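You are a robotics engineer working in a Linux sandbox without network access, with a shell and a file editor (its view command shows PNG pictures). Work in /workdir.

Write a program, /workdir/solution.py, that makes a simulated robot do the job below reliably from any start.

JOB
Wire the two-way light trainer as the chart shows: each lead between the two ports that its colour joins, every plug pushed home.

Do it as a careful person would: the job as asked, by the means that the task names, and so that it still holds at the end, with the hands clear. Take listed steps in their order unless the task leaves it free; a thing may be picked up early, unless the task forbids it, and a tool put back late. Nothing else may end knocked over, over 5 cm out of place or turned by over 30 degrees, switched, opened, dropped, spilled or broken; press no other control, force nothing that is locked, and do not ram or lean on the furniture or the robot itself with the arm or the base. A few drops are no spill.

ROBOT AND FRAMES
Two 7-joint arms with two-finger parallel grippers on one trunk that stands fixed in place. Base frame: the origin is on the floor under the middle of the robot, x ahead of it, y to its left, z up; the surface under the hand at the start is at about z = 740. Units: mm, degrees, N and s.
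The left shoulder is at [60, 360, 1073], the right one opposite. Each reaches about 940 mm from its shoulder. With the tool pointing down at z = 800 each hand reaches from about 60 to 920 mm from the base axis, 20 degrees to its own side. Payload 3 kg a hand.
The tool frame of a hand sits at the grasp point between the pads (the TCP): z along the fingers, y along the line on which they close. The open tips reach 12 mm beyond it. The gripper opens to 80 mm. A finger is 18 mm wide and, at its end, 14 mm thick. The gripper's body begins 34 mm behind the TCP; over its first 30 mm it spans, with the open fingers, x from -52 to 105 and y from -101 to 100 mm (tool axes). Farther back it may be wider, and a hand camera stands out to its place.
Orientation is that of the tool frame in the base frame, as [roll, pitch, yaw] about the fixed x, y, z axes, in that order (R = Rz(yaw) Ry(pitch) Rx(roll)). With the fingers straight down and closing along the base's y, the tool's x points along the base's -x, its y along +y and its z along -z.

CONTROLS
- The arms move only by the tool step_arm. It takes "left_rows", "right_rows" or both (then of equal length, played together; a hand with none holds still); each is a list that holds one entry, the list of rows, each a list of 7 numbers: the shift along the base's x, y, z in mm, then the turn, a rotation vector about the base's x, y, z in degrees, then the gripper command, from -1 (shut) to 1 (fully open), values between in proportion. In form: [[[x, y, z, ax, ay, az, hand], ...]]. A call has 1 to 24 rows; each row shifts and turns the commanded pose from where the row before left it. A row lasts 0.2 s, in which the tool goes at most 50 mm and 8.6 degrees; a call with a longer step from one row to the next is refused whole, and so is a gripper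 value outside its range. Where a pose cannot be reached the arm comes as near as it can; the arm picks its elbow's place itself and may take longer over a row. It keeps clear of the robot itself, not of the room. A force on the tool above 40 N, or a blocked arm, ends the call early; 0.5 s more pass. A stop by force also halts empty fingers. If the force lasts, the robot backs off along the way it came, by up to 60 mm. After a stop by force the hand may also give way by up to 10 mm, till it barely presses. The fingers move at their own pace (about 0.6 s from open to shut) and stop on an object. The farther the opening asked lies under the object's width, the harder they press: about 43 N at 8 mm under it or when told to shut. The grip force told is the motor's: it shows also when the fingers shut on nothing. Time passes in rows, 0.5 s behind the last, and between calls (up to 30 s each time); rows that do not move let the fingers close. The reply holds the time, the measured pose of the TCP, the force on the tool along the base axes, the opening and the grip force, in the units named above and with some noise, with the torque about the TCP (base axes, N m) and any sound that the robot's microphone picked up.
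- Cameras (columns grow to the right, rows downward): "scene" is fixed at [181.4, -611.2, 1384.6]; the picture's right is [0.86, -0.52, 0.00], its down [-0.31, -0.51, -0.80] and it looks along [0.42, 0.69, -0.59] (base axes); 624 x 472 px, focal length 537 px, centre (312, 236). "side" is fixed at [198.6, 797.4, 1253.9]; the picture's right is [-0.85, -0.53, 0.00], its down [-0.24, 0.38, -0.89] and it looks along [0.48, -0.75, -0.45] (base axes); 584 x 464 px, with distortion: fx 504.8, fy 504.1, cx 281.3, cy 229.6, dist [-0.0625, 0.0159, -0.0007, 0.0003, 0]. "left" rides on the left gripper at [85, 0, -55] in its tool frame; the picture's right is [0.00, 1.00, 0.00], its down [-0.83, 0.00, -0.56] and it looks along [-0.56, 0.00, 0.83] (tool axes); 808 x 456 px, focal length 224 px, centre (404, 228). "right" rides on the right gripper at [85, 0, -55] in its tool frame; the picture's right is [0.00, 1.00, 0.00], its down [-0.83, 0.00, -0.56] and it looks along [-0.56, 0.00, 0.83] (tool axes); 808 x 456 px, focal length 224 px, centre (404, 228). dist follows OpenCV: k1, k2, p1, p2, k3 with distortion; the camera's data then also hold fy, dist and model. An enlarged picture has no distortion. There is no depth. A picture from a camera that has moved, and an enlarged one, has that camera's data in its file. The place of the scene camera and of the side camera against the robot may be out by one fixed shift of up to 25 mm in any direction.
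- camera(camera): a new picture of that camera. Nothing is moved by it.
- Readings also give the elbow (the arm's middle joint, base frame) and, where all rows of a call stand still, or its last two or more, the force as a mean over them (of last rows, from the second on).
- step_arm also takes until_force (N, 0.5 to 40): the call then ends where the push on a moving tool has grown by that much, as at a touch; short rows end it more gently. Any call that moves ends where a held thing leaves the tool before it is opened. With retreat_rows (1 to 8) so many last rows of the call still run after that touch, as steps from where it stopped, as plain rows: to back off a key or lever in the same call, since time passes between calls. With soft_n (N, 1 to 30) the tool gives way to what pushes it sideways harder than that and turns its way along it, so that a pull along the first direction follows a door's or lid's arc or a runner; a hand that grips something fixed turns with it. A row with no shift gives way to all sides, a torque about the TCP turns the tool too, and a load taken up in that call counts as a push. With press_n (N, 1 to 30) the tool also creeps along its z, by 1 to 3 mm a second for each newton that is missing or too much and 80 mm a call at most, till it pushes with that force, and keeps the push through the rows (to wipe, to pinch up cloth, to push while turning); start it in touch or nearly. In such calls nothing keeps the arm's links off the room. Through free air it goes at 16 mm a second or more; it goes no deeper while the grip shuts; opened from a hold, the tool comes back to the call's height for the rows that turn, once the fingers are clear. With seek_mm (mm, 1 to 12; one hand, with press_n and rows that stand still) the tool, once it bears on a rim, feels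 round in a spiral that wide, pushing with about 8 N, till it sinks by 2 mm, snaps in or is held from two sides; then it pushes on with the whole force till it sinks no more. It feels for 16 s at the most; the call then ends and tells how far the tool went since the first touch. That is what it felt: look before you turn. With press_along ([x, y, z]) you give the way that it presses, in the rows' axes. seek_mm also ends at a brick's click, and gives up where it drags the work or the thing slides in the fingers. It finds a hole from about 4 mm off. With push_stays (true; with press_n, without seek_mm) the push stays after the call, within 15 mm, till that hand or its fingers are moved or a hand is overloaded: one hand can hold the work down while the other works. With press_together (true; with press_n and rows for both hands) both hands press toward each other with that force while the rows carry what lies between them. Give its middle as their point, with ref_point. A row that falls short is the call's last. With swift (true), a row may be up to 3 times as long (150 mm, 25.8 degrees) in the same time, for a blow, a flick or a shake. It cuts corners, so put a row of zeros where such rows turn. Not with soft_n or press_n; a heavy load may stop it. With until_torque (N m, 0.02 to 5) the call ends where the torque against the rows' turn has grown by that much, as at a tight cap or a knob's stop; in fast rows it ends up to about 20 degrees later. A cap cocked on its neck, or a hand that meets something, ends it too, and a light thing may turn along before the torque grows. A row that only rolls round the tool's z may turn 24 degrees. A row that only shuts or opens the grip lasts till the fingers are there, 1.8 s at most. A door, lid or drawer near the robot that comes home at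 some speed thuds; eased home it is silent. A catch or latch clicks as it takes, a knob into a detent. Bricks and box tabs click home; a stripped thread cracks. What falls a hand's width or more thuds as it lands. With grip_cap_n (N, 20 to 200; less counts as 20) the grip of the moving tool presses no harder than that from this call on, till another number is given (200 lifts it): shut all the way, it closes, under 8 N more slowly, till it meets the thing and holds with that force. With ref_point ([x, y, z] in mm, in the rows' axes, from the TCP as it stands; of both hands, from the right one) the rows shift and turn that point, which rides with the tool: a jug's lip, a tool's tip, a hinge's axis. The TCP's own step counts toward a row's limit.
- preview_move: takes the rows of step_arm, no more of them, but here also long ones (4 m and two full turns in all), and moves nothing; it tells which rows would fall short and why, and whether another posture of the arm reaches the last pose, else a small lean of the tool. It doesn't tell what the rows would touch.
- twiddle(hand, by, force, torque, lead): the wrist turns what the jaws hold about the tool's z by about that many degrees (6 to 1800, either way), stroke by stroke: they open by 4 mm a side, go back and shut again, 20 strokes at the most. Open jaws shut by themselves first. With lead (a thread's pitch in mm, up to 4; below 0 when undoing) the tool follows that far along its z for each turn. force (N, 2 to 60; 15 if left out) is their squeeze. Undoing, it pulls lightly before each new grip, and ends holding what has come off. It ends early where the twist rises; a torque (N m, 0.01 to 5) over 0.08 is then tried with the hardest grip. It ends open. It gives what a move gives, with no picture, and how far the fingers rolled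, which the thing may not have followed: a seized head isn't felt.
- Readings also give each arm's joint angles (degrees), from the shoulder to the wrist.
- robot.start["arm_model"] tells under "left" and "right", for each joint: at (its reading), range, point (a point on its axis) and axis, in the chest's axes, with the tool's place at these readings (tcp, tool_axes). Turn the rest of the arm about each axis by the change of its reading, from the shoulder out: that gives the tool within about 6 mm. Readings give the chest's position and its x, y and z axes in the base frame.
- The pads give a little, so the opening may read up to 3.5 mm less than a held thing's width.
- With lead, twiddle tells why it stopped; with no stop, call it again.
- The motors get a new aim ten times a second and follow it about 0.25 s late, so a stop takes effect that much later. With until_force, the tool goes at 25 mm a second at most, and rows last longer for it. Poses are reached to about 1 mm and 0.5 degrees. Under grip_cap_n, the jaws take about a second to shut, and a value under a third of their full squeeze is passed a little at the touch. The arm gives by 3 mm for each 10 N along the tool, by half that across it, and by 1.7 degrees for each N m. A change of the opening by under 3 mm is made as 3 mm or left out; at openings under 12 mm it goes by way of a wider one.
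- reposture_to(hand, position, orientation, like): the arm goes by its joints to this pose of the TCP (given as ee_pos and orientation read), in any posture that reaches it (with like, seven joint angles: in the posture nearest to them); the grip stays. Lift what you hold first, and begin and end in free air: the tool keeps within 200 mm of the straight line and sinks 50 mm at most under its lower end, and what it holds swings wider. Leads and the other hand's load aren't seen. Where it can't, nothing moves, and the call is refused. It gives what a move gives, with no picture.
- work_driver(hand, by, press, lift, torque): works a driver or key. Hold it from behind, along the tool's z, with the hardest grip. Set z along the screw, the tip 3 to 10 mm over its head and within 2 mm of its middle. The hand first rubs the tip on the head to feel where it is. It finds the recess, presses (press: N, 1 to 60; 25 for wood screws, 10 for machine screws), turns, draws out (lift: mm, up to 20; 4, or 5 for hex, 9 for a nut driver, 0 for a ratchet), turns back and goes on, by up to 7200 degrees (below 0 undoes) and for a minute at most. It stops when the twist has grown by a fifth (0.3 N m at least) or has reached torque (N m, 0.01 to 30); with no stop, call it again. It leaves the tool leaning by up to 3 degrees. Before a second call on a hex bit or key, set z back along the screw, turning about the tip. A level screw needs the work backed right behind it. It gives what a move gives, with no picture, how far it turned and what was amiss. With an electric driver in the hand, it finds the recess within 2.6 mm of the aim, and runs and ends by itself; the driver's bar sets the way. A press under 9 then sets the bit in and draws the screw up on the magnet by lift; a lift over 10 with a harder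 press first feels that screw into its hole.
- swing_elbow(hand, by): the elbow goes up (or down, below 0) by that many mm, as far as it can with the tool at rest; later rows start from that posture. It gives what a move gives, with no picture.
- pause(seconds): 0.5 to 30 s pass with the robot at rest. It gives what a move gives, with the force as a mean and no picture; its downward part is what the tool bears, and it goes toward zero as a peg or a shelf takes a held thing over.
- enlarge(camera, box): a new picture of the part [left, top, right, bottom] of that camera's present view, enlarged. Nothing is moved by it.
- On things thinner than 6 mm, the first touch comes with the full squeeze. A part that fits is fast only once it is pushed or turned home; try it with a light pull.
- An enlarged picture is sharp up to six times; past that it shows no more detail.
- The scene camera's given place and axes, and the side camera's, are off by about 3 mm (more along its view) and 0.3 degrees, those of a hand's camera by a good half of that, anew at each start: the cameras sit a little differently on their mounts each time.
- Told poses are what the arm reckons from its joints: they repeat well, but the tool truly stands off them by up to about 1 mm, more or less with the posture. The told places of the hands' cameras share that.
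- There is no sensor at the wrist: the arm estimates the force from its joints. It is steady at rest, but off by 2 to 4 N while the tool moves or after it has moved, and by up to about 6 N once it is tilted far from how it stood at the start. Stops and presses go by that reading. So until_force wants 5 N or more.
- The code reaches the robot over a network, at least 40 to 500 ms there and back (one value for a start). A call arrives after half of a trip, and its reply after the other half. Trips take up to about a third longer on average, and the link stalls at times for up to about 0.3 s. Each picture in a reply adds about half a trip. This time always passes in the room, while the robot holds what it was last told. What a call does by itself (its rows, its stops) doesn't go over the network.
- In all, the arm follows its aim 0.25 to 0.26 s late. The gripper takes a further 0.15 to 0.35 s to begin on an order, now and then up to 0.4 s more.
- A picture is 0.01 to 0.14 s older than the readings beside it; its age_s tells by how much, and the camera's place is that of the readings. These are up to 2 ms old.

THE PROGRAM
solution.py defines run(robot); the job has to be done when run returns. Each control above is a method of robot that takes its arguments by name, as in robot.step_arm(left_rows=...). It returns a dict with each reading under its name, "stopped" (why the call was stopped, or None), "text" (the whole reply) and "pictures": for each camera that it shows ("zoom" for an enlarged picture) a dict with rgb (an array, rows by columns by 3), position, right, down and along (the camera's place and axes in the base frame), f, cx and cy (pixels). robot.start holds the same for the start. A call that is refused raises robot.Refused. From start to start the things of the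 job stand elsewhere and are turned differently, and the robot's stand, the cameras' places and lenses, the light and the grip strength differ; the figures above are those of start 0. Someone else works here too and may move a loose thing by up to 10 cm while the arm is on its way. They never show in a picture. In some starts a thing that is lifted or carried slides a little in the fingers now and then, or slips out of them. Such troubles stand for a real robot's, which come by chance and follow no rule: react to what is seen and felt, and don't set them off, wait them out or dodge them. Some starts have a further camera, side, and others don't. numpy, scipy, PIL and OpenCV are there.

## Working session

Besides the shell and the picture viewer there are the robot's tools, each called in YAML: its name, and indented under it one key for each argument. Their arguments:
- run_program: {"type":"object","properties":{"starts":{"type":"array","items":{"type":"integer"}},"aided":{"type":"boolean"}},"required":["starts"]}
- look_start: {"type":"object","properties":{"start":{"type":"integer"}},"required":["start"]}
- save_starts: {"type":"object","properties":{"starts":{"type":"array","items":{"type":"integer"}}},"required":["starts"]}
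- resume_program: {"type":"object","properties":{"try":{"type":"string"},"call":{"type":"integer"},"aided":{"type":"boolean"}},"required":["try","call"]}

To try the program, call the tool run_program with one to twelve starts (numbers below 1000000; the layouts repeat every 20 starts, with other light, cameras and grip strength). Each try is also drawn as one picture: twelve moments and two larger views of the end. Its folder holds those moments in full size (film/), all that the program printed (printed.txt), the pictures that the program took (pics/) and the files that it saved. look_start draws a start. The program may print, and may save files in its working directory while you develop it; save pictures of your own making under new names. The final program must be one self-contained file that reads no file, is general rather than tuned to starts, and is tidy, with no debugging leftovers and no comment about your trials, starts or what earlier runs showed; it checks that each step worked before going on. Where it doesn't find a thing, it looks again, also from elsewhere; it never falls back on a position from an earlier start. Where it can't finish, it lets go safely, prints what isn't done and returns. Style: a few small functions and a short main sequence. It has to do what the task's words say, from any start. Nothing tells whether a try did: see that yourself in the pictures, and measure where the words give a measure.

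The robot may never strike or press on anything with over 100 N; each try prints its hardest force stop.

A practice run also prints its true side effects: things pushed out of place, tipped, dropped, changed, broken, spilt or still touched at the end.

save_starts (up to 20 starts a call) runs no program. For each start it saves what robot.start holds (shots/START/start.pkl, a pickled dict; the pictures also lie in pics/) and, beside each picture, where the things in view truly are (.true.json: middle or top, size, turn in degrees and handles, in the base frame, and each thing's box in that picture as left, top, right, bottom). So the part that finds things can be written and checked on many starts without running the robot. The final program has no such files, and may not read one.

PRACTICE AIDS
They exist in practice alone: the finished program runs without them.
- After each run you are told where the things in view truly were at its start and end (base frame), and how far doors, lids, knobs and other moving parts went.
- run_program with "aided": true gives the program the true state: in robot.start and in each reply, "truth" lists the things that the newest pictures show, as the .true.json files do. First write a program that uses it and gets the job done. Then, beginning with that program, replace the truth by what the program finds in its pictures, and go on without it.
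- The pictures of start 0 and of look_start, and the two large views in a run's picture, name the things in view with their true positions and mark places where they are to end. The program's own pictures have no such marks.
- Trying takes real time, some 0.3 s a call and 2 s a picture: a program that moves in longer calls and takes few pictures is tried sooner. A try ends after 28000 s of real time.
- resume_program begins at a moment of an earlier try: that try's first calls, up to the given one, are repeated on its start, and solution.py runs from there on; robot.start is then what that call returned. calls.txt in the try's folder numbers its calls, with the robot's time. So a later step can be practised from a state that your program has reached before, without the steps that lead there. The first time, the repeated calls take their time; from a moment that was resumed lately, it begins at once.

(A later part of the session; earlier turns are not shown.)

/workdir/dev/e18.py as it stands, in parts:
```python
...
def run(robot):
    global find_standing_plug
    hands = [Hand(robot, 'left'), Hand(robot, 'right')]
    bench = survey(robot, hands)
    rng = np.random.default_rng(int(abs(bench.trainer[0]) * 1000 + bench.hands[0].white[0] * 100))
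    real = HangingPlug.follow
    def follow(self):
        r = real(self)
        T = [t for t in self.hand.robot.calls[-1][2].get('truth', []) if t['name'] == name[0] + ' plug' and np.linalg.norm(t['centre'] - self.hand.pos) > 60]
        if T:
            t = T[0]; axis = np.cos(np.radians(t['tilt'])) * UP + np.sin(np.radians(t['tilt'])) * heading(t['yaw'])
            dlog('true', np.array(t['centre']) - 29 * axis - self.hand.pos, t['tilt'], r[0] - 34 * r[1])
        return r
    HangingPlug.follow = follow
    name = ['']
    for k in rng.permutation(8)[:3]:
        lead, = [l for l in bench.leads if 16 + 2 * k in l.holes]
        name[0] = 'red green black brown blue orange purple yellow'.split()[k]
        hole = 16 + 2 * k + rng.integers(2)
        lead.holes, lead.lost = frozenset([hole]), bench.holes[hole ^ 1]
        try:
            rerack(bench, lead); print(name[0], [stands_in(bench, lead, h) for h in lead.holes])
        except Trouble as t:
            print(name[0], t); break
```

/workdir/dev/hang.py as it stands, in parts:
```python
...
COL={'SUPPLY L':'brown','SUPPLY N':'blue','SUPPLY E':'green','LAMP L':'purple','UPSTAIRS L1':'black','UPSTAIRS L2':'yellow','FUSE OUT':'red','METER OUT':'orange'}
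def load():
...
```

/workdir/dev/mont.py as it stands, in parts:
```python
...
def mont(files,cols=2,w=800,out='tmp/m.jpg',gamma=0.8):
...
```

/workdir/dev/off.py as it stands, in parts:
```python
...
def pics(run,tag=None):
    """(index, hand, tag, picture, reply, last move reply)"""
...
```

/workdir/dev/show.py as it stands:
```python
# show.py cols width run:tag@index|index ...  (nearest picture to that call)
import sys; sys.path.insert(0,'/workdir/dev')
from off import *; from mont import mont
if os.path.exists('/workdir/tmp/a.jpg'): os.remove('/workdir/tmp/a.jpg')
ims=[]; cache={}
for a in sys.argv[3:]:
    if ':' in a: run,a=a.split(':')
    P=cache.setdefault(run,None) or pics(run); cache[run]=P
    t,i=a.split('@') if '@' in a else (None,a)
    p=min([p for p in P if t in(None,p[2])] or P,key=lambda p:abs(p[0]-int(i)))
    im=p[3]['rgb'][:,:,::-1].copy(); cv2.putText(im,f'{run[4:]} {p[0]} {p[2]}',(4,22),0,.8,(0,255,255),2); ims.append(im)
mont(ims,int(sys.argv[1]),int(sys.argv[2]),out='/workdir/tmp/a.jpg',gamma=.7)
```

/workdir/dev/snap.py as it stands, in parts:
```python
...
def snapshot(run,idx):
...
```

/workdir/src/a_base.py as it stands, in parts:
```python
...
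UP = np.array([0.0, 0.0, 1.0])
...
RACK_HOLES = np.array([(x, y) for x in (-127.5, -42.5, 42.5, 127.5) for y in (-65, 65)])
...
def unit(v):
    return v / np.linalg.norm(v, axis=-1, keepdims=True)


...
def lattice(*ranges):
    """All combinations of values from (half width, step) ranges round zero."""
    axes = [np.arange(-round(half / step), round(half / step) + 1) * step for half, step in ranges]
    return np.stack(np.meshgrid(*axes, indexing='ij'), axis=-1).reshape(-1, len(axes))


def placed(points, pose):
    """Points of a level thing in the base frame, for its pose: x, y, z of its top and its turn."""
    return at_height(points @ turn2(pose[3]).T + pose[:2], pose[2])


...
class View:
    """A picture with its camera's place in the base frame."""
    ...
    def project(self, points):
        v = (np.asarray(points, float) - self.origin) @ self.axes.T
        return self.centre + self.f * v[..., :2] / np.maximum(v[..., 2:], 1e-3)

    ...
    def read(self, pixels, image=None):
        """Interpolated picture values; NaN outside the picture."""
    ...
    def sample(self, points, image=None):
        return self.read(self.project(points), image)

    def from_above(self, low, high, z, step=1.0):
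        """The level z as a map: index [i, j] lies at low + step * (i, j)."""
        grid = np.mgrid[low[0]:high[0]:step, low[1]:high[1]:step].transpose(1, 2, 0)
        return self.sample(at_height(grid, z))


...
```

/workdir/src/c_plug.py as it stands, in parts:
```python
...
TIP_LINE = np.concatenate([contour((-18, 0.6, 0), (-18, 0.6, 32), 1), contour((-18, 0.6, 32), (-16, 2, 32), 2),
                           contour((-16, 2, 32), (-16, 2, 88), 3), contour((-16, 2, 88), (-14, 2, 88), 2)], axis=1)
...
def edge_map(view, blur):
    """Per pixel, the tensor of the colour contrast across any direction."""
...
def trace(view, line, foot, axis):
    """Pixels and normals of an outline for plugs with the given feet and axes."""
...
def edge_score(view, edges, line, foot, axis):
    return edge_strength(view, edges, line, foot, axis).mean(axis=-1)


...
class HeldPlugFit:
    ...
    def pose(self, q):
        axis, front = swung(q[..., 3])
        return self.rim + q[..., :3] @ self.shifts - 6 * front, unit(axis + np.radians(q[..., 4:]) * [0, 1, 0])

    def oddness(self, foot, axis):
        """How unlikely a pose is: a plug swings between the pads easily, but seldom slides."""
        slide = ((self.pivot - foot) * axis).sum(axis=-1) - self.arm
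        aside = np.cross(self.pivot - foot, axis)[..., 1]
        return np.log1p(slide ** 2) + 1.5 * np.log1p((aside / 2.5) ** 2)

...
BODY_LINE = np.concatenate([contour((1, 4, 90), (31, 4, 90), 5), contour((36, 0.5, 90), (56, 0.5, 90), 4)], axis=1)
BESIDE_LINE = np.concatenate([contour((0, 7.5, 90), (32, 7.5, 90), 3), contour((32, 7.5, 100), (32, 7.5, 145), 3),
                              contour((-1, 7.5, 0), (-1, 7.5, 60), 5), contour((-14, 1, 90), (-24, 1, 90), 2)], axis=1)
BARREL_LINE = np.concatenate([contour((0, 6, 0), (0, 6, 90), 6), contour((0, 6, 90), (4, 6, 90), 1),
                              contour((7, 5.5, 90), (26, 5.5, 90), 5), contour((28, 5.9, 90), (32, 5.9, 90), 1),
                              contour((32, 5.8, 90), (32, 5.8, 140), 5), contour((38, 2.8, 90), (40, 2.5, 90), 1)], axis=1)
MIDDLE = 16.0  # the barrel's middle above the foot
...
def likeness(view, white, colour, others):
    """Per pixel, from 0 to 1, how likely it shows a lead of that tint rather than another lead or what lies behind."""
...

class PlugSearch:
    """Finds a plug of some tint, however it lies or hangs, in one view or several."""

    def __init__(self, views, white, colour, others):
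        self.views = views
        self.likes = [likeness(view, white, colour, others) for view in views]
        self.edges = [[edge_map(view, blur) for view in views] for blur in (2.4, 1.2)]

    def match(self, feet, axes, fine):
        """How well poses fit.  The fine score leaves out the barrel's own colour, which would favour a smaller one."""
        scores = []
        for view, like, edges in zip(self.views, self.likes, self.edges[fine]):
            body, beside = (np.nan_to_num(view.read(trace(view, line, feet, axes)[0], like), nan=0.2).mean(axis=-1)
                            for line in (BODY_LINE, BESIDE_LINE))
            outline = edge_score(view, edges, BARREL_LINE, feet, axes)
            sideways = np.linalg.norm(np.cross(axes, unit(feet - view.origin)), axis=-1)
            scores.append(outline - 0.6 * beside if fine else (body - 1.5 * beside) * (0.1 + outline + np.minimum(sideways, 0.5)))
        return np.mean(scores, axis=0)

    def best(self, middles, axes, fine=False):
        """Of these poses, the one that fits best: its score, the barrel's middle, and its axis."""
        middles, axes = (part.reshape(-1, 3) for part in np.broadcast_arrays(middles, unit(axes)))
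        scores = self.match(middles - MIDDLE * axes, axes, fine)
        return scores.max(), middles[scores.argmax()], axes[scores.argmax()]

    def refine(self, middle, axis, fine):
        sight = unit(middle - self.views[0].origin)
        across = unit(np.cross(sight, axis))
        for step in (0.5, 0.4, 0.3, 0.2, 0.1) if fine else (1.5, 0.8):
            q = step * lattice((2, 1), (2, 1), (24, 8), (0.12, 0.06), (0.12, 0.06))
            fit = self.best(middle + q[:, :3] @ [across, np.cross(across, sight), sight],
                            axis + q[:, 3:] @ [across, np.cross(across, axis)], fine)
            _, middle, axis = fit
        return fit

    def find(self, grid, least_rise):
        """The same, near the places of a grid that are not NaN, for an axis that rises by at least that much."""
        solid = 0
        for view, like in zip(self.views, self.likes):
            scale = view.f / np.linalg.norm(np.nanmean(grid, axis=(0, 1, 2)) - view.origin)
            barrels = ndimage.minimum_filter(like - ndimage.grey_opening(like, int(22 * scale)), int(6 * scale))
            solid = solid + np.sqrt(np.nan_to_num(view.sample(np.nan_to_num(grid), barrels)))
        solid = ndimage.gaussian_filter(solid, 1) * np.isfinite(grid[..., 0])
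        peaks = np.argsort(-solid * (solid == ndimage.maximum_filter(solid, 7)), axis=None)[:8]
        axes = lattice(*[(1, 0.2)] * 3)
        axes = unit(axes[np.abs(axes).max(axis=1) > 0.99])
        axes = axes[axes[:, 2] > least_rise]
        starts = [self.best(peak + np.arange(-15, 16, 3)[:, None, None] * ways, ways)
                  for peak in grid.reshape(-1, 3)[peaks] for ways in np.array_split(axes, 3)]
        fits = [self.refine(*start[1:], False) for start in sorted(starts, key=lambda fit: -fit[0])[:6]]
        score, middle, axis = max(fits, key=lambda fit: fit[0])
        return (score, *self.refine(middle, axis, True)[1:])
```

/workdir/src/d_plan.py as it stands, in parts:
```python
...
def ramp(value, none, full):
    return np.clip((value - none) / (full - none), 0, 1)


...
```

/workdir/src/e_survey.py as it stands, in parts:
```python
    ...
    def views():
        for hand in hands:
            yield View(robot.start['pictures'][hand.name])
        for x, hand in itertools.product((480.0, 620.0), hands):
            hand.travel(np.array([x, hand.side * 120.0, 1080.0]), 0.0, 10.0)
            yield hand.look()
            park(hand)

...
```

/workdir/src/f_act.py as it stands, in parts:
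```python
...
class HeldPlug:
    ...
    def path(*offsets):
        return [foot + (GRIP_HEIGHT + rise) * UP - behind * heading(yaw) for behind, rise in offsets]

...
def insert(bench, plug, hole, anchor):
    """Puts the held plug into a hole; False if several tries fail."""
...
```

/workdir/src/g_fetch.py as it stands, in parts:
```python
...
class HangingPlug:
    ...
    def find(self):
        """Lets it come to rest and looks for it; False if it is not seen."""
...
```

```bash
cd /workdir; sed -n '/MOVE/,$p' runs/035_start0/log.txt | cut -c1-150 | head -90
```

```text
[25 47.3] MOVE UPSTAIRS L2 - DOWNSTAIRS L2 right [30 30 31] [103.   0.   4.]
[29 54.9] stand [-0.4 -1.2  0. ] 0.66 True
[32 59.2] grip 11.20 [-0.5 -1.   0.7]
[38 81.2] note hangs 1.22 [   5.11   17.59 -245.69] 19.10 -2.89
[41 88.6] note hangs 1.03 [   7.58   34.59 -249.02] 6.19 174.77
[46 97.2] feel 6.72 [1.99 2.72]
[52 109.5] note aimed [   8.71   28.35 -271.87] [-0.52 -3.13  2.7 ] -191.51
[56 119.6] note stands [-8. -8.  0.] 0.00 False
[61 131.8] note hangs 1.02 [   7.35   28.31 -249.25] 5.17 174.30
[66 140.6] feel 14.73 [1.74 2.22]
[68 142.7] feel 10.93 [1.91 1.8 ]
[70 145.0] feel 7.33 [3.29 3.38]
[76 156.8] note aimed [   8.4    33.76 -264.57] [-0.92 -4.62  3.4 ] -192.69
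[80 166.8] note stands [-8. -8.  0.] 0.00 False
[85 178.9] note hangs 1.21 [   3.47   27.14 -244.88] 17.44 -3.84
[90 187.6] feel 19.17 [1.86 2.66]
[96 199.8] note aimed [   7.27   27.42 -268.37] [-1.36  2.04  2.4 ] -1.56
[100 209.9] note stands [2.6 7.2 0. ] 0.33 False
[105 222.7] note hangs 1.16 [   6.42   19.31 -244.06] 16.86 -1.16
[110 231.9] feel 11.13 [1.06 1.04]
[112 233.9] feel 7.63 [2.31 1.57]
[114 235.9] feel 3.33 [2.21 2.39]
[116 238.3] feel 0.03 [1.86 2.65]
[122 250.9] note aimed [   5.85   22.38 -255.97] [1.72 2.5  3.3 ] -1.24
[126 261.0] note stands [2.4 0.4 0. ] 0.48 True
[127 268.4] carried 11.20 [-1.2  0.1  0.5] [-10.4  44.   19.5  83.5 -20.8  55.4 -87.3]
[131 270.8] fit True 2.49 [ 0.4   0.17 -0.72] 0.49 -0.23 [-2.17  0.13 45.98]
[136 276.9] enter 6.76 [ 0.14 -0.72] [0.3 0.5 0.5]
[146 301.7] note stands [-8. -4.  0.] 0.28 False
[148 304.7] note stands [-3.6  1.6  0. ] 0.35 False
[150 309.2] note stands [-3.  -3.2  0. ] 0.24 False
[153 315.9] note stands [-4.4  0.8  0. ] 0.18 False
[155 320.2] note stands [1.4 8.  0. ] 0.28 False
[157 323.2] note stands [-3.   2.8  0. ] 0.17 False
[159 327.7] note stands [ 0. -4.  0.] 0.16 False
[162 334.4] note stands [-0.8  3.6  0. ] 0.16 False
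[162 334.4] MOVE UPSTAIRS L1 - DOWNSTAIRS L1 left [20 20 21] [75.  0.  4.]
[167 346.7] stand [0.  0.8 0. ] 0.71 True
[170 351.1] grip 10.90 [-0.5  0.   0.5]
[176 376.6] note hangs 1.00 [   7.88  -32.06 -271.96] 34.37 -1.56
[179 383.5] note hangs 1.12 [   3.2   -29.27 -267.33] 29.19 -0.06
[182 389.2] true [   7.1   -37.86 -240.28] 16 [   8.21  -24.41 -243.88]
[184 391.5] true [   6.9   -37.96 -236.58] 16 [   8.14  -24.66 -240.24]
[184 391.5] feel 42.05 [1.72 2.16]
[186 393.7] true [   4.94  -38.17 -245.78] 16 [   7.62  -24.83 -249.29]
[186 393.7] feel 38.25 [1.9  3.39]
[190 401.4] true [   3.3   -36.16 -245.18] 16 [   5.39  -20.97 -242.65]
[192 406.1] note aimed [   5.36  -40.85 -287.13] [ 0.07 -2.64  2.9 ] -1.23
[196 416.1] note stands [ 0.2 -4.   0. ] 0.42 True
[198 426.7] carried 11.20 [ 1.2 -0.3 -0.3] [-26.8  30.8  24.1 107.4 -22.9  45.8 -83.4]
[202 428.9] fit True 17.83 [11.44 -0.65 -2.54] 0.63 0.63 [ 7.79 -0.41 44.95]
[205 434.9] enter -0.95 [0.28 0.27] [ 0.7 -0.1  0.5]
[211 438.4] fit True 18.34 [-0.03 -0.4   0.24] 0.76 -1.49 [ 7.75 -0.73 45.19]
[214 442.0] enter 0.19 [0.36 1.1 ] [-2.6  0.8  3.5]
[215 444.2] note upright 2.54 -11.80 [-4.7 -1.2  8.7]
[220 447.6] fit True 6.76 [ 3.41 -0.31  0.47] 0.59 -0.43 [-1.49 -0.88 46.8 ]
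[223 451.9] enter -0.28 [0.74 0.35] [-0.3 -0.1  0.2]
[229 455.3] fit True 6.26 [-0.68 -0.22  0.43] 0.62 -0.32 [-2.17 -0.87 47.23]
[233 459.8] enter 5.91 [-0.45 -0.16] [0.4 0.2 1.7]
[240 464.8] fit True 6.06 [-0.58 -0.14  0.32] 0.64 0.11 [-2.75 -0.78 47.55]
[243 468.8] enter 0.47 [ 0.73 -0.27] [ 0.1 -0.6  1.3]
[249 472.2] fit True 5.43 [-0.56 -0.23  0.29] 0.67 0.42 [-3.31 -0.85 47.84]
[253 477.1] enter 0.72 [ 1.03 -0.01] [0.9 0.  0.7]
[259 480.5] fit True 5.77 [-0.11 -0.35  0.24] 0.66 0.74 [-3.42 -0.97 48.08]
[264 486.0] enter 6.84 [ 0.64 -0.52] [ 1.1 -0.1  1.2]
[274 511.1] note stands [2.  3.6 0. ] 0.16 False
[276 514.0] note stands [-2.2 -3.6  0. ] 0.18 False
[278 518.3] note stands [4.4 0.  0. ] 0.17 False
[281 524.8] note stands [ 0.6 -3.6  0. ] 0.18 False
[283 529.6] note stands [-3.4 -0.4  0. ] 0.36 False
[285 532.6] note stands [-1.2 -4.   0. ] 0.34 False
[287 537.0] note stands [1.4 2.2 0. ] 0.30 False
[290 543.5] note stands [-0.4 -3.6  0. ] 0.32 False
[290 543.5] MOVE FUSE OUT - METER IN left [17 17 16] [-104.    0.    4.]
[293 548.7] straight [ -14.    -8.5   -0.6  129.1   -4.8   57.5 -116. ] None
[296 552.8] stand [-0.4  0.   0. ] 0.68 True
[299 557.2] grip 11.20 [1.1 0.8 0.7]
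[306 583.9] note hangs 1.17 [  -0.77   23.64 -245.49] 15.45 4.45
[310 594.8] note hangs 1.15 [   6.31  -21.   -249.45] 19.81 0.02
[313 600.5] true [   5.52  -17.92 -241.58] 16 [   6.63  -19.35 -243.1 ]
[315 602.4] true [   4.42  -19.02 -241.98] 16 [   5.57  -20.88 -243.52]
[315 602.4] feel 24.23 [1.59 1.3 ]
[317 604.3] true [   4.42  -19.92 -241.98] 16 [   4.72  -21.04 -242.04]
[317 604.3] feel 20.23 [2.71 2.04]
[321 611.6] true [   2.92  -17.02 -241.48] 16 [   3.77  -18.71 -242.39]
[323 615.8] note aimed [   3.18  -30.09 -268.33] [-0.21 -3.22  3.1 ] -0.54
[327 625.8] note stands [ 3.2 -2.   0. ] 0.45 False
[332 637.8] note hangs 1.13 [   3.96  -19.71 -245.83] 16.60 1.89
[335 643.4] true [   4.82  -17.12 -241.48] 16 [   5.4   -18.58 -243.17]
[337 645.2] true [   3.72  -18.22 -242.08] 16 [   4.64  -20.11 -242.82]
```

```bash
cd /workdir && export OMP_NUM_THREADS=1 && python dev/show.py 4 480 035_start0:41 52 56 122 126 179 182 192 196 313 323 327
```

```text
(no output)
```

View /workdir/tmp/a.jpg

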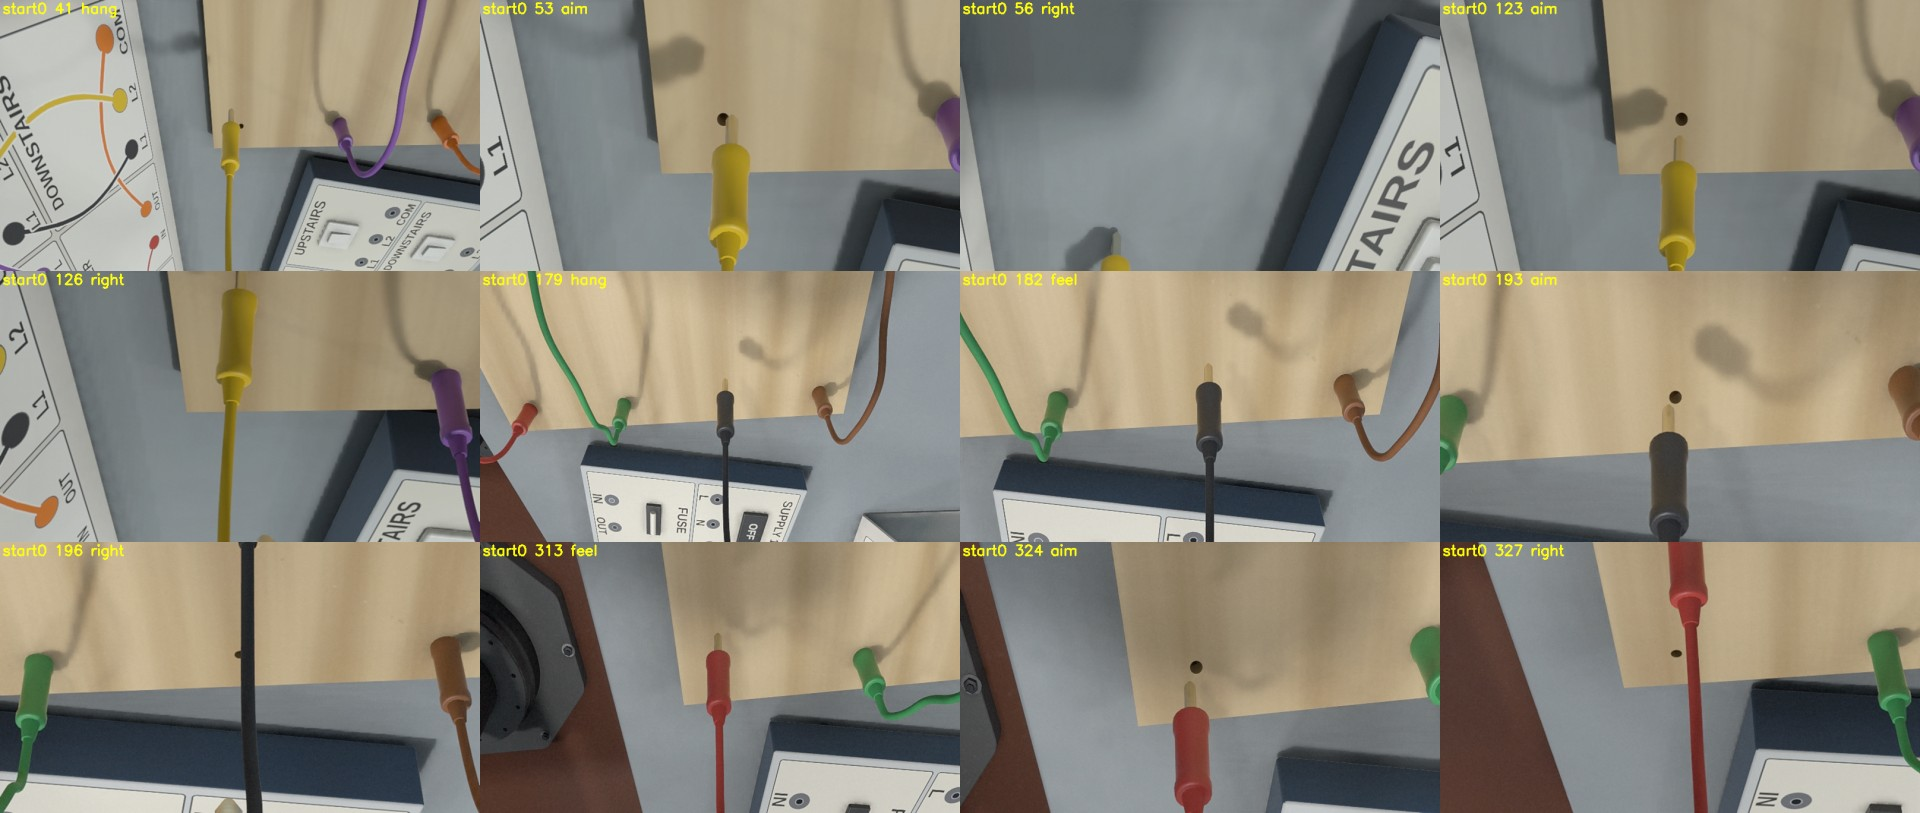

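```bash
cd /workdir && export OMP_NUM_THREADS=1 && cat dev/off.py dev/miss.py | head -60; grep -h "true\|feel\|aimed\|hangs" runs/035_start{1,12,5}/log.txt | cut -c1-120 | head -70
```

```text
import pickle,glob,cv2,numpy as np,sys,os
np.set_printoptions(precision=2,suppress=True,linewidth=200)
def src(*names):
    g={'dlog':print,'dtag':lambda t:None}
    for n in names or sorted(glob.glob('/workdir/src/*.py')): exec(compile(open(n).read(),n,'exec'),g)
    return g
def calls(run): return pickle.load(open(f'/workdir/runs/{run}/calls.pkl','rb'))
def pics(run,tag=None):
    """(index, hand, tag, picture, reply, last move reply)"""
    out=[]; last=None
    files=sorted((f for f in glob.glob(f'/workdir/runs/{run}/pics/*.png') if not os.path.basename(f).startswith('000_')),key=lambda f:int(os.path.basename(f).split('_')[0]))
    C=calls(run); idx=[i for i,c in enumerate(C) if c[0] in('camera','enlarge')]; files=dict(zip(idx[::-1],files[::-1]))
    for i,(name,k,r,t) in enumerate(C):
        if 'left_ee_pos' in r and name not in('camera','enlarge'): last=r
        if name in('camera','enlarge') and (tag is None or t.startswith(tag)):
            c,p=next(iter(r['pictures'].items())); p=dict(p)
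            f=files[i]; assert f.endswith(c+'.png')
            if not os.path.exists(f): continue
            p['rgb']=cv2.imread(f)[:,:,::-1].copy()
            out.append((i,k['camera'],t,p,r,last))
    return out
# overlay estimates on miss pictures: miss.py run idx...
import sys; sys.path.insert(0,'/workdir/dev')
from held import *; from mont import mont
g=src(); g['dlog']=lambda *a:None; globals().update({k:v for k,v in g.items() if k[0]!='_' and k not in('pose',)})
class R: pass
def hand_of(run,name):
    C=calls(run); r=R(); r.start=dict(C[0][2]); r.start['pictures']={k:{**v,'rgb':np.zeros((456,808,3))} for k,v in r.start['pictures'].items()}
    h=Hand(r,name); h.mount=mounts(run)[name][0]; return h
if __name__=='__main__':
  ims=[]
  for a in sys.argv[1:]:
    if ':' in a: run,a=a.split(':'); P=pics(run); L=open(f'/workdir/runs/{run}/log.txt').read().splitlines()
    k=min(range(len(P)),key=lambda k:abs(P[k][0]-int(a))+999*(P[k][2]!='miss')); miss=P[k]; first=[p for p in P[:k] if p[2]=='first'][-1]; second=P[k-1]
    h=hand_of(run,miss[1]); z=np.mean([m[1][2] for m in mounts(run).values()])
    tip=[np.array(re.findall(r'\[(.*?)\]',l)[-1].split(),float) for l in L if re.match(r'\[%d .*fit'%second[0],l)][0]
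    pos,rot=pose(miss[5],miss[1]); guess=at_height(pos+rot.apply(tip),z)
    v=View(first[3],h.mount); port=v.on_level(measure_port(v,guess),z)
    for p in (first,second,miss):
        v=View(p[3],h.mount); o=h.own(v); im=p[3]['rgb'][:,:,::-1].copy(); c=(o.project(tip)).astype(int); x0,y0=c[0]-60,c[1]-50
        if p is first: y0=int(v.project(port)[1])-30
        im=cv2.resize(im[y0:y0+120,x0:x0+120],None,fx=4,fy=4,interpolation=cv2.INTER_CUBIC); f=lambda q:tuple(int(x) for x in (q-[x0,y0])*4)
        cv2.drawMarker(im,f(o.project(tip)),(0,0,255),cv2.MARKER_CROSS,14,1)
        for t in range(0,360,20): cv2.circle(im,f(v.project(port+7.5*heading(t))),1,(0,255,0),-1)
        cv2.drawMarker(im,f(v.project(port)),(0,255,0),cv2.MARKER_TILTED_CROSS,10,1)
        pos,rot=pose(p[5],p[1]); print(p[0],p[2],'cam in hand',rot.inv().apply(p[3]['position']-pos),rot.inv().apply(p[3]['right']),'port in hand',rot.inv().apply(port-pos),'tip',tip)
        ims.append(im)
    print('start cam',h.camera['position'],h.camera['right'],h.mount)
  mont(ims,6,270,out='/workdir/tmp/a.jpg',gamma=.7)
[40 93.5] note hangs 0.92 [  15.37  -36.19 -303.44] 4.94 -155.30
[43 101.2] note hangs 1.06 [   0.44  -22.61 -294.34] 20.73 -1.66
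[46 108.2] true [  -0.25  -34.26 -279.98] 16 [   5.09  -21.82 -284.03]
[48 110.9] true [  -2.55  -35.16 -280.28] 16 [   2.84  -25.27 -295.63]
[48 110.9] feel 28.87 [1.   1.85]
[50 113.3] true [  -2.25  -35.26 -280.38] 16 [   2.71  -24.03 -286.26]
[50 113.3] feel 24.97 [2.12 1.96]
[52 115.8] true [  -3.05  -35.26 -279.78] 16 [   1.56  -26.13 -295.96]
[52 115.8] feel 20.37 [1.85 3.06]
[56 124.8] true [  -3.12  -38.83 -280.71] 15 [  -0.59  -34.91 -293.61]
[58 129.9] note aimed [  -2.55  -41.03 -309.4 ] [-1.75 -2.6   3.3 ] -6.15
[67 153.7] note hangs 0.84 [  -2.28  -40.47 -300.02] 5.57 -155.89
[70 160.8] true [  -2.02  -38.33 -279.41] 15 [   3.85  -27.43 -284.15]
[72 163.5] true [  -2.82  -37.33 -279.41] 15 [   3.12  -25.53 -282.54]
[72 163.5] feel 33.74 [1.34 1.64]
[74 166.2] true [  -3.15  -36.86 -279.68] 16 [   1.78  -27.22 -293.92]
[74 166.2] feel 30.14 [3.21 1.97]
[78 174.5] true [  -3.32  -39.13 -279.61] 15 [   2.49  -27.93 -284.01]
[80 179.6] note aimed [  -1.68  -41.32 -319.3 ] [-1.88 -4.49  3.  ] -7.32
[89 203.5] note hangs 0.84 [-112.27 -146.83 -276.  ] 44.57 -165.73
[93 216.9] true [  -5.42  -37.23 -280.81] 15 [-136.83 -169.87 -311.98]
[95 219.2] true [  -4.62  -36.33 -280.01] 15 [-151.19 -191.8  -338.87]
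[95 219.2] feel -17.48 [0.62 0.87]
[97 221.7] true [  -4.82  -35.23 -280.11] 15 [-117.29 -142.49 -273.38]
[97 221.7] feel -21.38 [1.22 2.41]
[99 224.4] true [  -4.05  -35.66 -279.68] 16 [-150.99 -187.11 -337.23]
[99 224.4] feel -25.68 [1.3  0.39]
[101 227.2] true [  -4.05  -35.86 -279.98] 16 [-144.66 -175.98 -320.7 ]
[101 227.2] feel -29.38 [1.96 1.46]
[103 229.6] true [  -4.25  -35.76 -280.38] 16 [-158.25 -193.66 -348.05]
[103 229.6] feel -32.98 [2.59 1.57]
[107 238.4] true [  -4.62  -37.83 -280.21] 15 [-139.04 -172.8  -313.36]
[109 243.5] note aimed [-123.68 -150.15 -284.  ] [0.32 2.78 3.3 ] 171.59
[118 268.0] note hangs 0.98 [  -1.02  -28.73 -292.54] 17.35 -4.30
[121 274.5] true [  -0.35  -36.06 -280.48] 16 [   5.31  -25.33 -286.5 ]
[123 277.1] true [  -2.18  -36.19 -280.58] 16 [   3.02  -26.63 -296.37]
[123 277.1] feel 23.70 [2.11 1.72]
[125 279.9] true [  -2.58  -35.19 -279.88] 16 [   2.09  -26.32 -296.38]
[125 279.9] feel 20.00 [2.78 2.3 ]
[129 288.7] true [  -3.64  -37.36 -280.41] 15 [   2.46  -26.54 -283.26]
[131 293.9] note aimed [  -0.91  -37.08 -311.5 ] [-2.11 -1.05  2.8 ] -7.90
[40 92.5] note hangs 1.22 [  12.1   -22.76 -247.17] 16.22 10.31
[43 100.2] note hangs 1.20 [   3.03  -23.63 -248.51] 17.28 12.67
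[46 108.2] true [   7.24  -36.09 -242.18] 16 [   7.81  -20.61 -243.27]
[48 110.5] true [   6.    -35.99 -242.58] 16 [   5.85  -22.24 -245.49]
[48 110.5] feel 22.65 [1.94 2.02]
[50 113.1] true [   5.7   -36.09 -238.28] 16 [   5.61  -22.34 -242.94]
[50 113.1] feel 18.35 [2.79 4.21]
[54 121.2] true [   4.5   -33.99 -242.28] 16 [   5.12  -18.93 -244.79]
[56 126.2] note aimed [   3.79  -27.9  -266.62] [ 0.27 -2.75  2.8 ] 10.55
[65 149.7] note hangs 1.20 [   5.38  -20.   -247.06] 17.35 10.97
[68 156.6] true [   6.4   -35.29 -241.98] 16 [   7.04  -20.54 -245.43]
[70 159.0] true [   4.96  -36.29 -242.18] 16 [   5.64  -21.8  -245.01]
[70 159.0] feel 20.09 [1.92 1.56]
[72 161.8] true [   4.26  -37.19 -242.08] 16 [   4.77  -22.04 -244.23]
[72 161.8] feel 15.99 [2.94 2.24]
[76 170.2] true [   3.86  -33.79 -241.78] 16 [   4.58  -18.92 -243.33]
[78 175.2] note aimed [   3.06  -28.45 -266.42] [-0.65 -5.1   2.9 ] 9.83
[87 198.6] note hangs 1.20 [   5.69  -19.32 -247.53] 17.05 11.09
[90 205.5] true [   6.8   -34.89 -243.48] 16 [   7.26  -21.03 -248.42]
[92 207.9] true [   6.5   -35.09 -239.78] 16 [   7.44  -19.96 -240.93]
[92 207.9] feel 16.70 [1.92 1.79]
[94 210.4] true [   6.6   -34.99 -236.58] 16 [   7.4   -20.44 -240.06]
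[94 210.4] feel 13.50 [2.71 3.75]
[98 218.6] true [   3.66  -34.39 -243.68] 16 [   4.28  -20.18 -251.88]
[100 223.6] note aimed [   3.33  -26.28 -266.92] [ 0.92 -2.23  3.3 ] 9.66
[109 246.8] note hangs 1.19 [   5.59  -19.43 -246.89] 16.37 11.18
[112 253.9] true [   6.5   -34.79 -243.98] 16 [   7.46  -19.9  -244.55]
[114 256.3] true [   6.5   -34.79 -239.88] 16 [   7.39  -19.99 -241.49]
[114 256.3] feel 20.67 [1.29 2.34]
```

```bash
cd /workdir && export OMP_NUM_THREADS=1 && cat > dev/hang2.py <<'E'
# pictures of run 035 with what is needed to fit them
from hang import *
import re
from miss import hand_of, mounts, pose
NAMES='red green black brown blue orange purple yellow'.split()
def load2(pat='035_*'):
    f='/workdir/tmp/hang2_%s.pkl'%pat[:3]
    if os.path.exists(f): return pickle.load(open(f,'rb'))
    import snap; out=[]
    for d in sorted(glob.glob('/workdir/runs/'+pat)):
        run=os.path.basename(d); S=snap.snapshot(run,20); L=open(d+'/log.txt').read()
        moves=[(int(m[1]),COL[m[2]]) for m in re.finditer(r'\[(\d+) [\d.]+\] MOVE (.*?) - ',L)]
        for p in pics(run):
            if p[2] in('hang','dangle','feel','aim','right','hop','rest'):
                col=[c for i,c in moves if i<p[0]][-1]; k=NAMES.index(col); h=p[1]; pos,rot=pose(p[5],h)
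                pic={**p[3],'position':pos+rot.apply(S['camera'][h]['position'])}
                T=[t for t in p[4].get('truth',[]) if t['name']==col+' plug' and np.linalg.norm(t['centre']-pos)>60]
                out.append(dict(run=run,i=p[0],tag=p[2],col=col,pic=pic,pos=pos,rot=rot,mount=S['mount'][h],white=S['white'][h],colour=S['cols'][k],others=[c for j,c in enumerate(S['cols']) if j!=k],T=T[0] if T else None,racks=S['racks']))
    pickle.dump(out,open(f,'wb')); return out
def all_finds():
    D=load(); out=[s for s in load2() if s['tag'] in('hang','dangle')]
    for i,s in enumerate(D):
        pic,pos,rot,T=s['shots'][2]
        out.append(dict(run='034',i=i,col=s['col'],pic=pic,pos=pos,rot=rot,mount=s['mount'],white=s['white'],colour=s['colour'],T=T,others=[np.mean([o['colour'] for o in D if o['col']==c],axis=0) for c in COL.values() if c!=s['col']]))
    return out
def tile(s,v,mid,ax,txt,size=400):
    im=cv2.resize(s['pic']['rgb'][:,:,::-1],None,fx=3,fy=3,interpolation=cv2.INTER_CUBIC)
    for x in trace(v,np.concatenate([BARREL_LINE,TIP_LINE],axis=1),mid-16*ax,ax)[0]: cv2.circle(im,tuple((3*x).astype(int)),2,(255,255,0),-1)
    size=int(3*v.f/np.linalg.norm(mid-v.origin)*56); c=3*v.project(mid-5*ax); im=cv2.getRectSubPix(im,(size,size),(float(c[0]),float(c[1]))); im=cv2.resize(im,(300,300)); cv2.putText(im,txt,(4,26),0,.8,(0,255,255),2); return im
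if __name__=='__main__':
    ims=[]
    for n,s in enumerate(all_finds()[:44]):
        v=View(s['pic'],s['mount']); pos=s['pos']
        grid=np.mgrid[-100:100:2,-100:100:2,0:1].transpose(1,2,3,0)+pos-215*UP
        grid[unit(grid-v.origin)@unit(pos+s['rot'].apply([0,0,18])-v.origin)>.984]=np.nan
        sc,mid,ax=PlugSearch([v],s['white'],s['colour'],s['others']).find(grid,0.72)
        ims.append(tile(s,v,mid,ax,f'{n} {sc:.2f} t{np.degrees(np.arccos(ax[2])):.0f}'))
    mont(ims,11,170,out='/workdir/tmp/a.jpg',gamma=.7)
E
python dev/hang2.py
```

```text
(no output)
```

View /workdir/tmp/a.jpg

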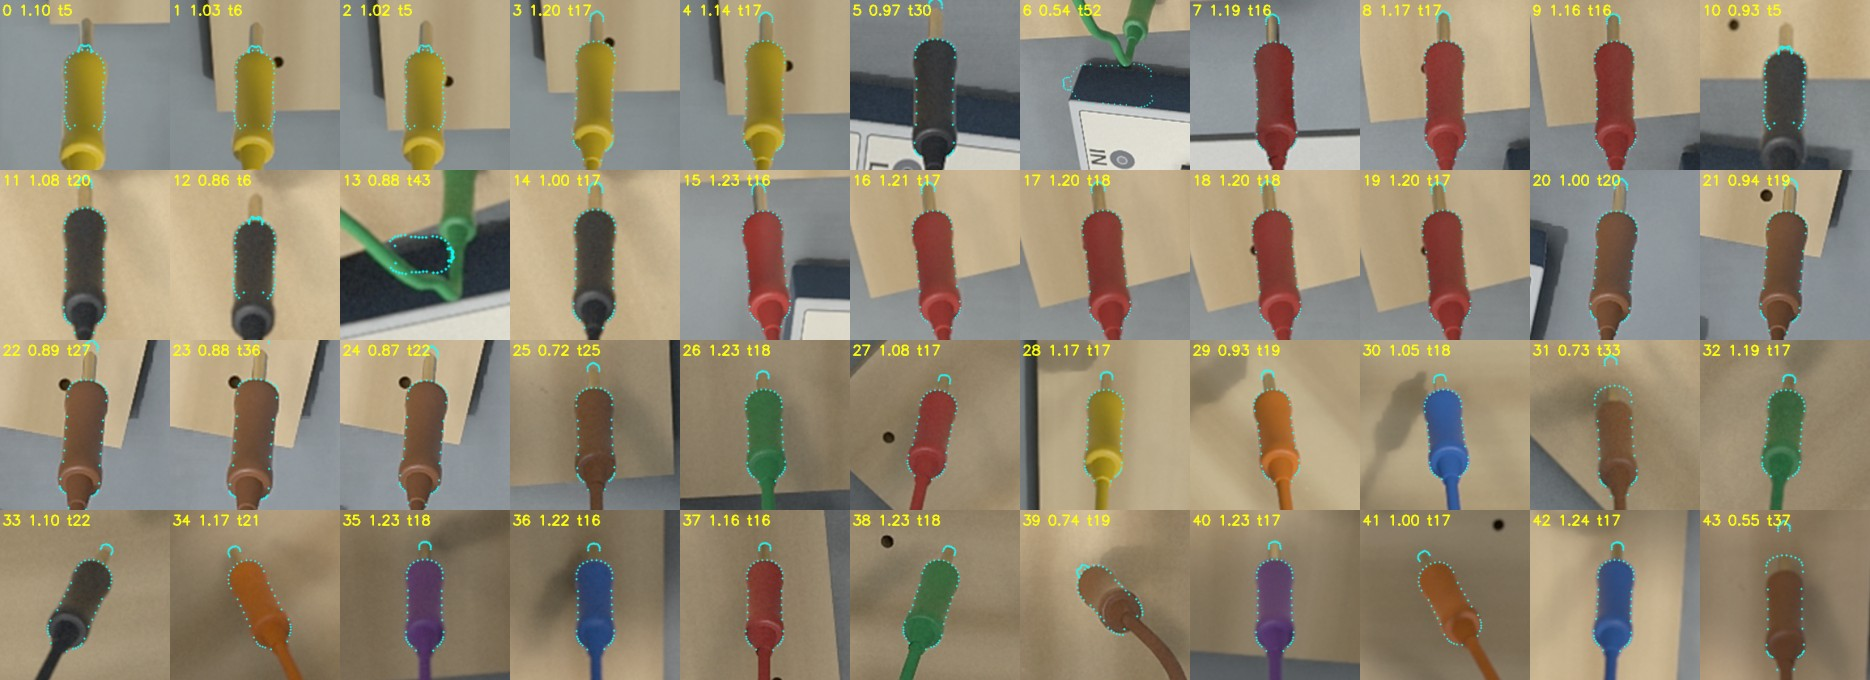

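```bash
cd /workdir && export OMP_NUM_THREADS=1 && python - <<'E'
p='src/c_plug.py'; s=open(p).read()
a=s.index("class PlugSearch:")
s=s[:a]+'''class PlugSearch:
    """Finds a plug of some tint, however it lies or hangs, in one view or several.

    A pose is the barrel's middle and its axis; `oddness` tells how unlikely poses are.
    """

    def __init__(self, views, white, colour, others, oddness):
        self.views, self.oddness = views, oddness
        self.likes = [likeness(view, white, colour, others) for view in views]
        self.edges = [[edge_map(view, blur) for view in views] for blur in (2.4, 1.2)]

    def match(self, feet, axes, fine):
        """How well poses fit.  The fine score leaves out the barrel's own colour, which would favour a smaller one."""
        scores = []
        for view, like, edges in zip(self.views, self.likes, self.edges[fine]):
            body, beside = (np.nan_to_num(view.read(trace(view, line, feet, axes)[0], like), nan=0.2).mean(axis=-1)
                            for line in (BODY_LINE, BESIDE_LINE))
            outline = edge_score(view, edges, BARREL_LINE, feet, axes)
            sideways = np.linalg.norm(np.cross(axes, unit(feet - view.origin)), axis=-1)
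            scores.append(outline - 0.6 * beside if fine else (body - 1.5 * beside) * (0.1 + outline + np.minimum(sideways, 0.5)))
        return np.mean(scores, axis=0)

    def best(self, middles, axes, fine=False):
        """Of these poses, the one that fits best: its score, the barrel's middle, and its axis."""
        middles, axes = (part.reshape(-1, 3) for part in np.broadcast_arrays(middles, unit(axes)))
        scores = self.match(middles - MIDDLE * axes, axes, fine) - self.oddness(middles, axes)
        return scores.max(), middles[scores.argmax()], axes[scores.argmax()]

    def refine(self, middle, axis, fine):
        sight = unit(middle - self.views[0].origin)
        across = unit(np.cross(sight, axis))
        for step in (0.5, 0.4, 0.3, 0.2, 0.1) if fine else (1.5, 0.8):
            q = step * lattice((2, 1), (2, 1), (24, 8), (0.12, 0.06), (0.12, 0.06))
            fit = self.best(middle + q[:, :3] @ [across, np.cross(across, sight), sight],
                            axis + q[:, 3:] @ [across, np.cross(across, axis)], fine)
            _, middle, axis = fit
        return fit

    def find(self, grid):
        """The same, near the places of a grid that are not NaN."""
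        solid = 0
        for view, like in zip(self.views, self.likes):
            scale = view.f / np.linalg.norm(np.nanmean(grid, axis=(0, 1, 2)) - view.origin)
            barrels = ndimage.minimum_filter(like - ndimage.grey_opening(like, int(22 * scale)), int(6 * scale))
            solid = solid + np.sqrt(np.nan_to_num(view.sample(np.nan_to_num(grid), barrels)))
        solid = ndimage.gaussian_filter(solid, 1) * np.isfinite(grid[..., 0])
        peaks = np.argsort(-solid * (solid == ndimage.maximum_filter(solid, 7)), axis=None)[:12]
        axes = lattice(*[(1, 0.125)] * 3)
        axes = unit(axes[(np.abs(axes).max(axis=1) > 0.99) & (axes[:, 2] > -0.3)])
        starts = []
        for peak in grid.reshape(-1, 3)[peaks]:
            likely = axes[self.oddness(peak, axes) < self.oddness(peak, axes).min() + 0.3]
            starts += [self.best(peak + np.arange(-15, 16, 3)[:, None, None] * likely, likely)]
        fits = [self.refine(*start[1:], False) for start in sorted(starts, key=lambda fit: -fit[0])[:5]]
        score, middle, axis = max(fits, key=lambda fit: fit[0])
        return (score, *self.refine(middle, axis, True)[1:])
'''
open(p,'w').write(s)
E
cat > dev/hang3.py <<'E'
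from hang2 import *
import time
def odd(pos):
    def f(middle,axis):
        out=(middle-pos)*[1,1,0]; far=np.linalg.norm(out,axis=-1,keepdims=True)
        usual=unit(UP+0.3*out/np.maximum(far,15))
        return W*np.log1p(np.square((axis-usual)/0.09).sum(axis=-1))+0.4*ramp(far[...,0],60,140)
    return f
if __name__=='__main__':
    W=float(sys.argv[1]); ims=[]; E=[]; t0=time.time()
    for n,s in enumerate(all_finds()):
        v=View(s['pic'],s['mount']); pos=s['pos']
        grid=np.mgrid[-100:100:2,-100:100:2,0:1].transpose(1,2,3,0)+pos-215*UP
        grid[unit(grid-v.origin)@unit(pos+s['rot'].apply([0,0,18])-v.origin)>.984]=np.nan
        sc,mid,ax=PlugSearch([v],s['white'],s['colour'],s['others'],odd(pos)).find(grid)
        tilt=np.degrees(np.arccos(ax[2])); bad=False
        if s['T']:
            e=mid-5*ax-s['T']['centre']; u=unit(mid-v.origin); E.append((np.linalg.norm(e-(e@u)*u),e@u,tilt-s['T']['tilt'])); bad=E[-1][0]>2 or abs(E[-1][1])>16 or abs(E[-1][2])>6
        if bad or sc<.75 or tilt>23 or tilt<12: ims.append(tile(s,v,mid,ax,f'{n} {sc:.2f} t{tilt:.0f}'+(' %.0f %.0f'%E[-1][:2] if s['T'] else '')))
    print(np.percentile(E,[10,50,90],axis=0).T,time.time()-t0,len(ims))
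    mont(ims,8,220,out='/workdir/tmp/a.jpg',gamma=.7)
E
python dev/hang3.py 0.05
```

```text
[[ 0.29  0.78  1.53]
 [ 4.8   7.72 13.8 ]
 [ 0.43  1.39  2.82]] 201.47859144210815 12
```

View /workdir/tmp/a.jpg

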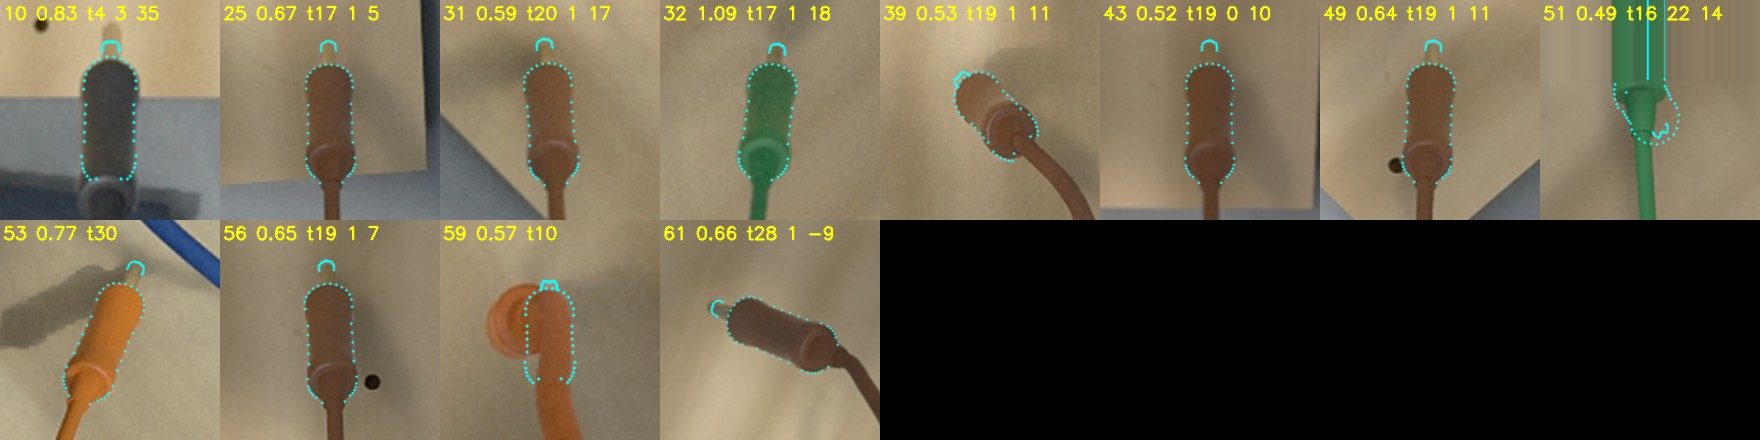

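```bash
cd /workdir && export OMP_NUM_THREADS=1 && cat > tmp/t.py <<'E'
import sys; sys.path.insert(0,'/workdir/dev')
from hang2 import *
for s in load2():
    if s['tag']!='aim': continue
    v=View(s['pic'],s['mount'])
    H=np.concatenate([placed(RACK_HOLES,r) for r in s['racks']]); h=H[np.linalg.norm((H-s['pos'])[:,:2],axis=1).argmin()]
    g=v.from_above(h[:2]-7,h[:2]+7,762,.25).mean(2); m=g<.45*np.nanmedian(g)
    if m.sum()>150: print(s['run'][9:],s['i'],(np.argwhere(m).mean(0)*.25-7).round(1),round(2*np.sqrt(m.sum()/16/np.pi),1),end=' | ')
E
python tmp/t.py
```

```text
0 53 [ 0.2 -0.2] 4.1 | 0 94 [0.2 0.1] 4.0 | 0 97 [-0.2  0.1] 4.5 | 0 120 [-0.2 -0.1] 4.4 | 0 123 [-0.   0.1] 4.5 | 0 190 [-0.3  0.2] 4.4 | 0 193 [-0.2  0.1] 4.5 | 0 321 [0.  0.3] 4.4 | 0 324 [0.  0.3] 4.5 | 0 345 [0.2 0.4] 4.5 | 0 348 [-0.1  0.5] 4.5 | 1 56 [-1.2 -1.2] 4.3 | 1 78 [-1.4 -1.1] 4.2 | 1 81 [-1.1 -1.3] 4.4 | 1 129 [-1.1 -1.3] 4.2 | 1 132 [-1.  -1.5] 4.4 | 12 54 [ 1.  -0.3] 4.3 | 12 57 [1.  0.1] 4.5 | 12 76 [0.9 0. ] 4.4 | 12 79 [ 0.7 -0.1] 4.5 | 12 98 [1.1 0.2] 4.3 | 12 101 [0.8 0.1] 4.4 | 12 120 [ 1.  -0.2] 4.3 | 12 123 [ 0.7 -0.2] 4.4 | 5 55 [-0.4  0.3] 4.5 | 5 58 [-0.2  0.1] 4.6 | 5 75 [0.2 0.1] 4.5 | 5 78 [-0.2  0.2] 4.6 | 5 97 [-0.1  0.5] 4.5 | 5 100 [-0.2  0.4] 4.6 | 5 117 [-0.2  0.2] 4.5 | 5 120 [-0.2  0.3] 4.6 | 
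```

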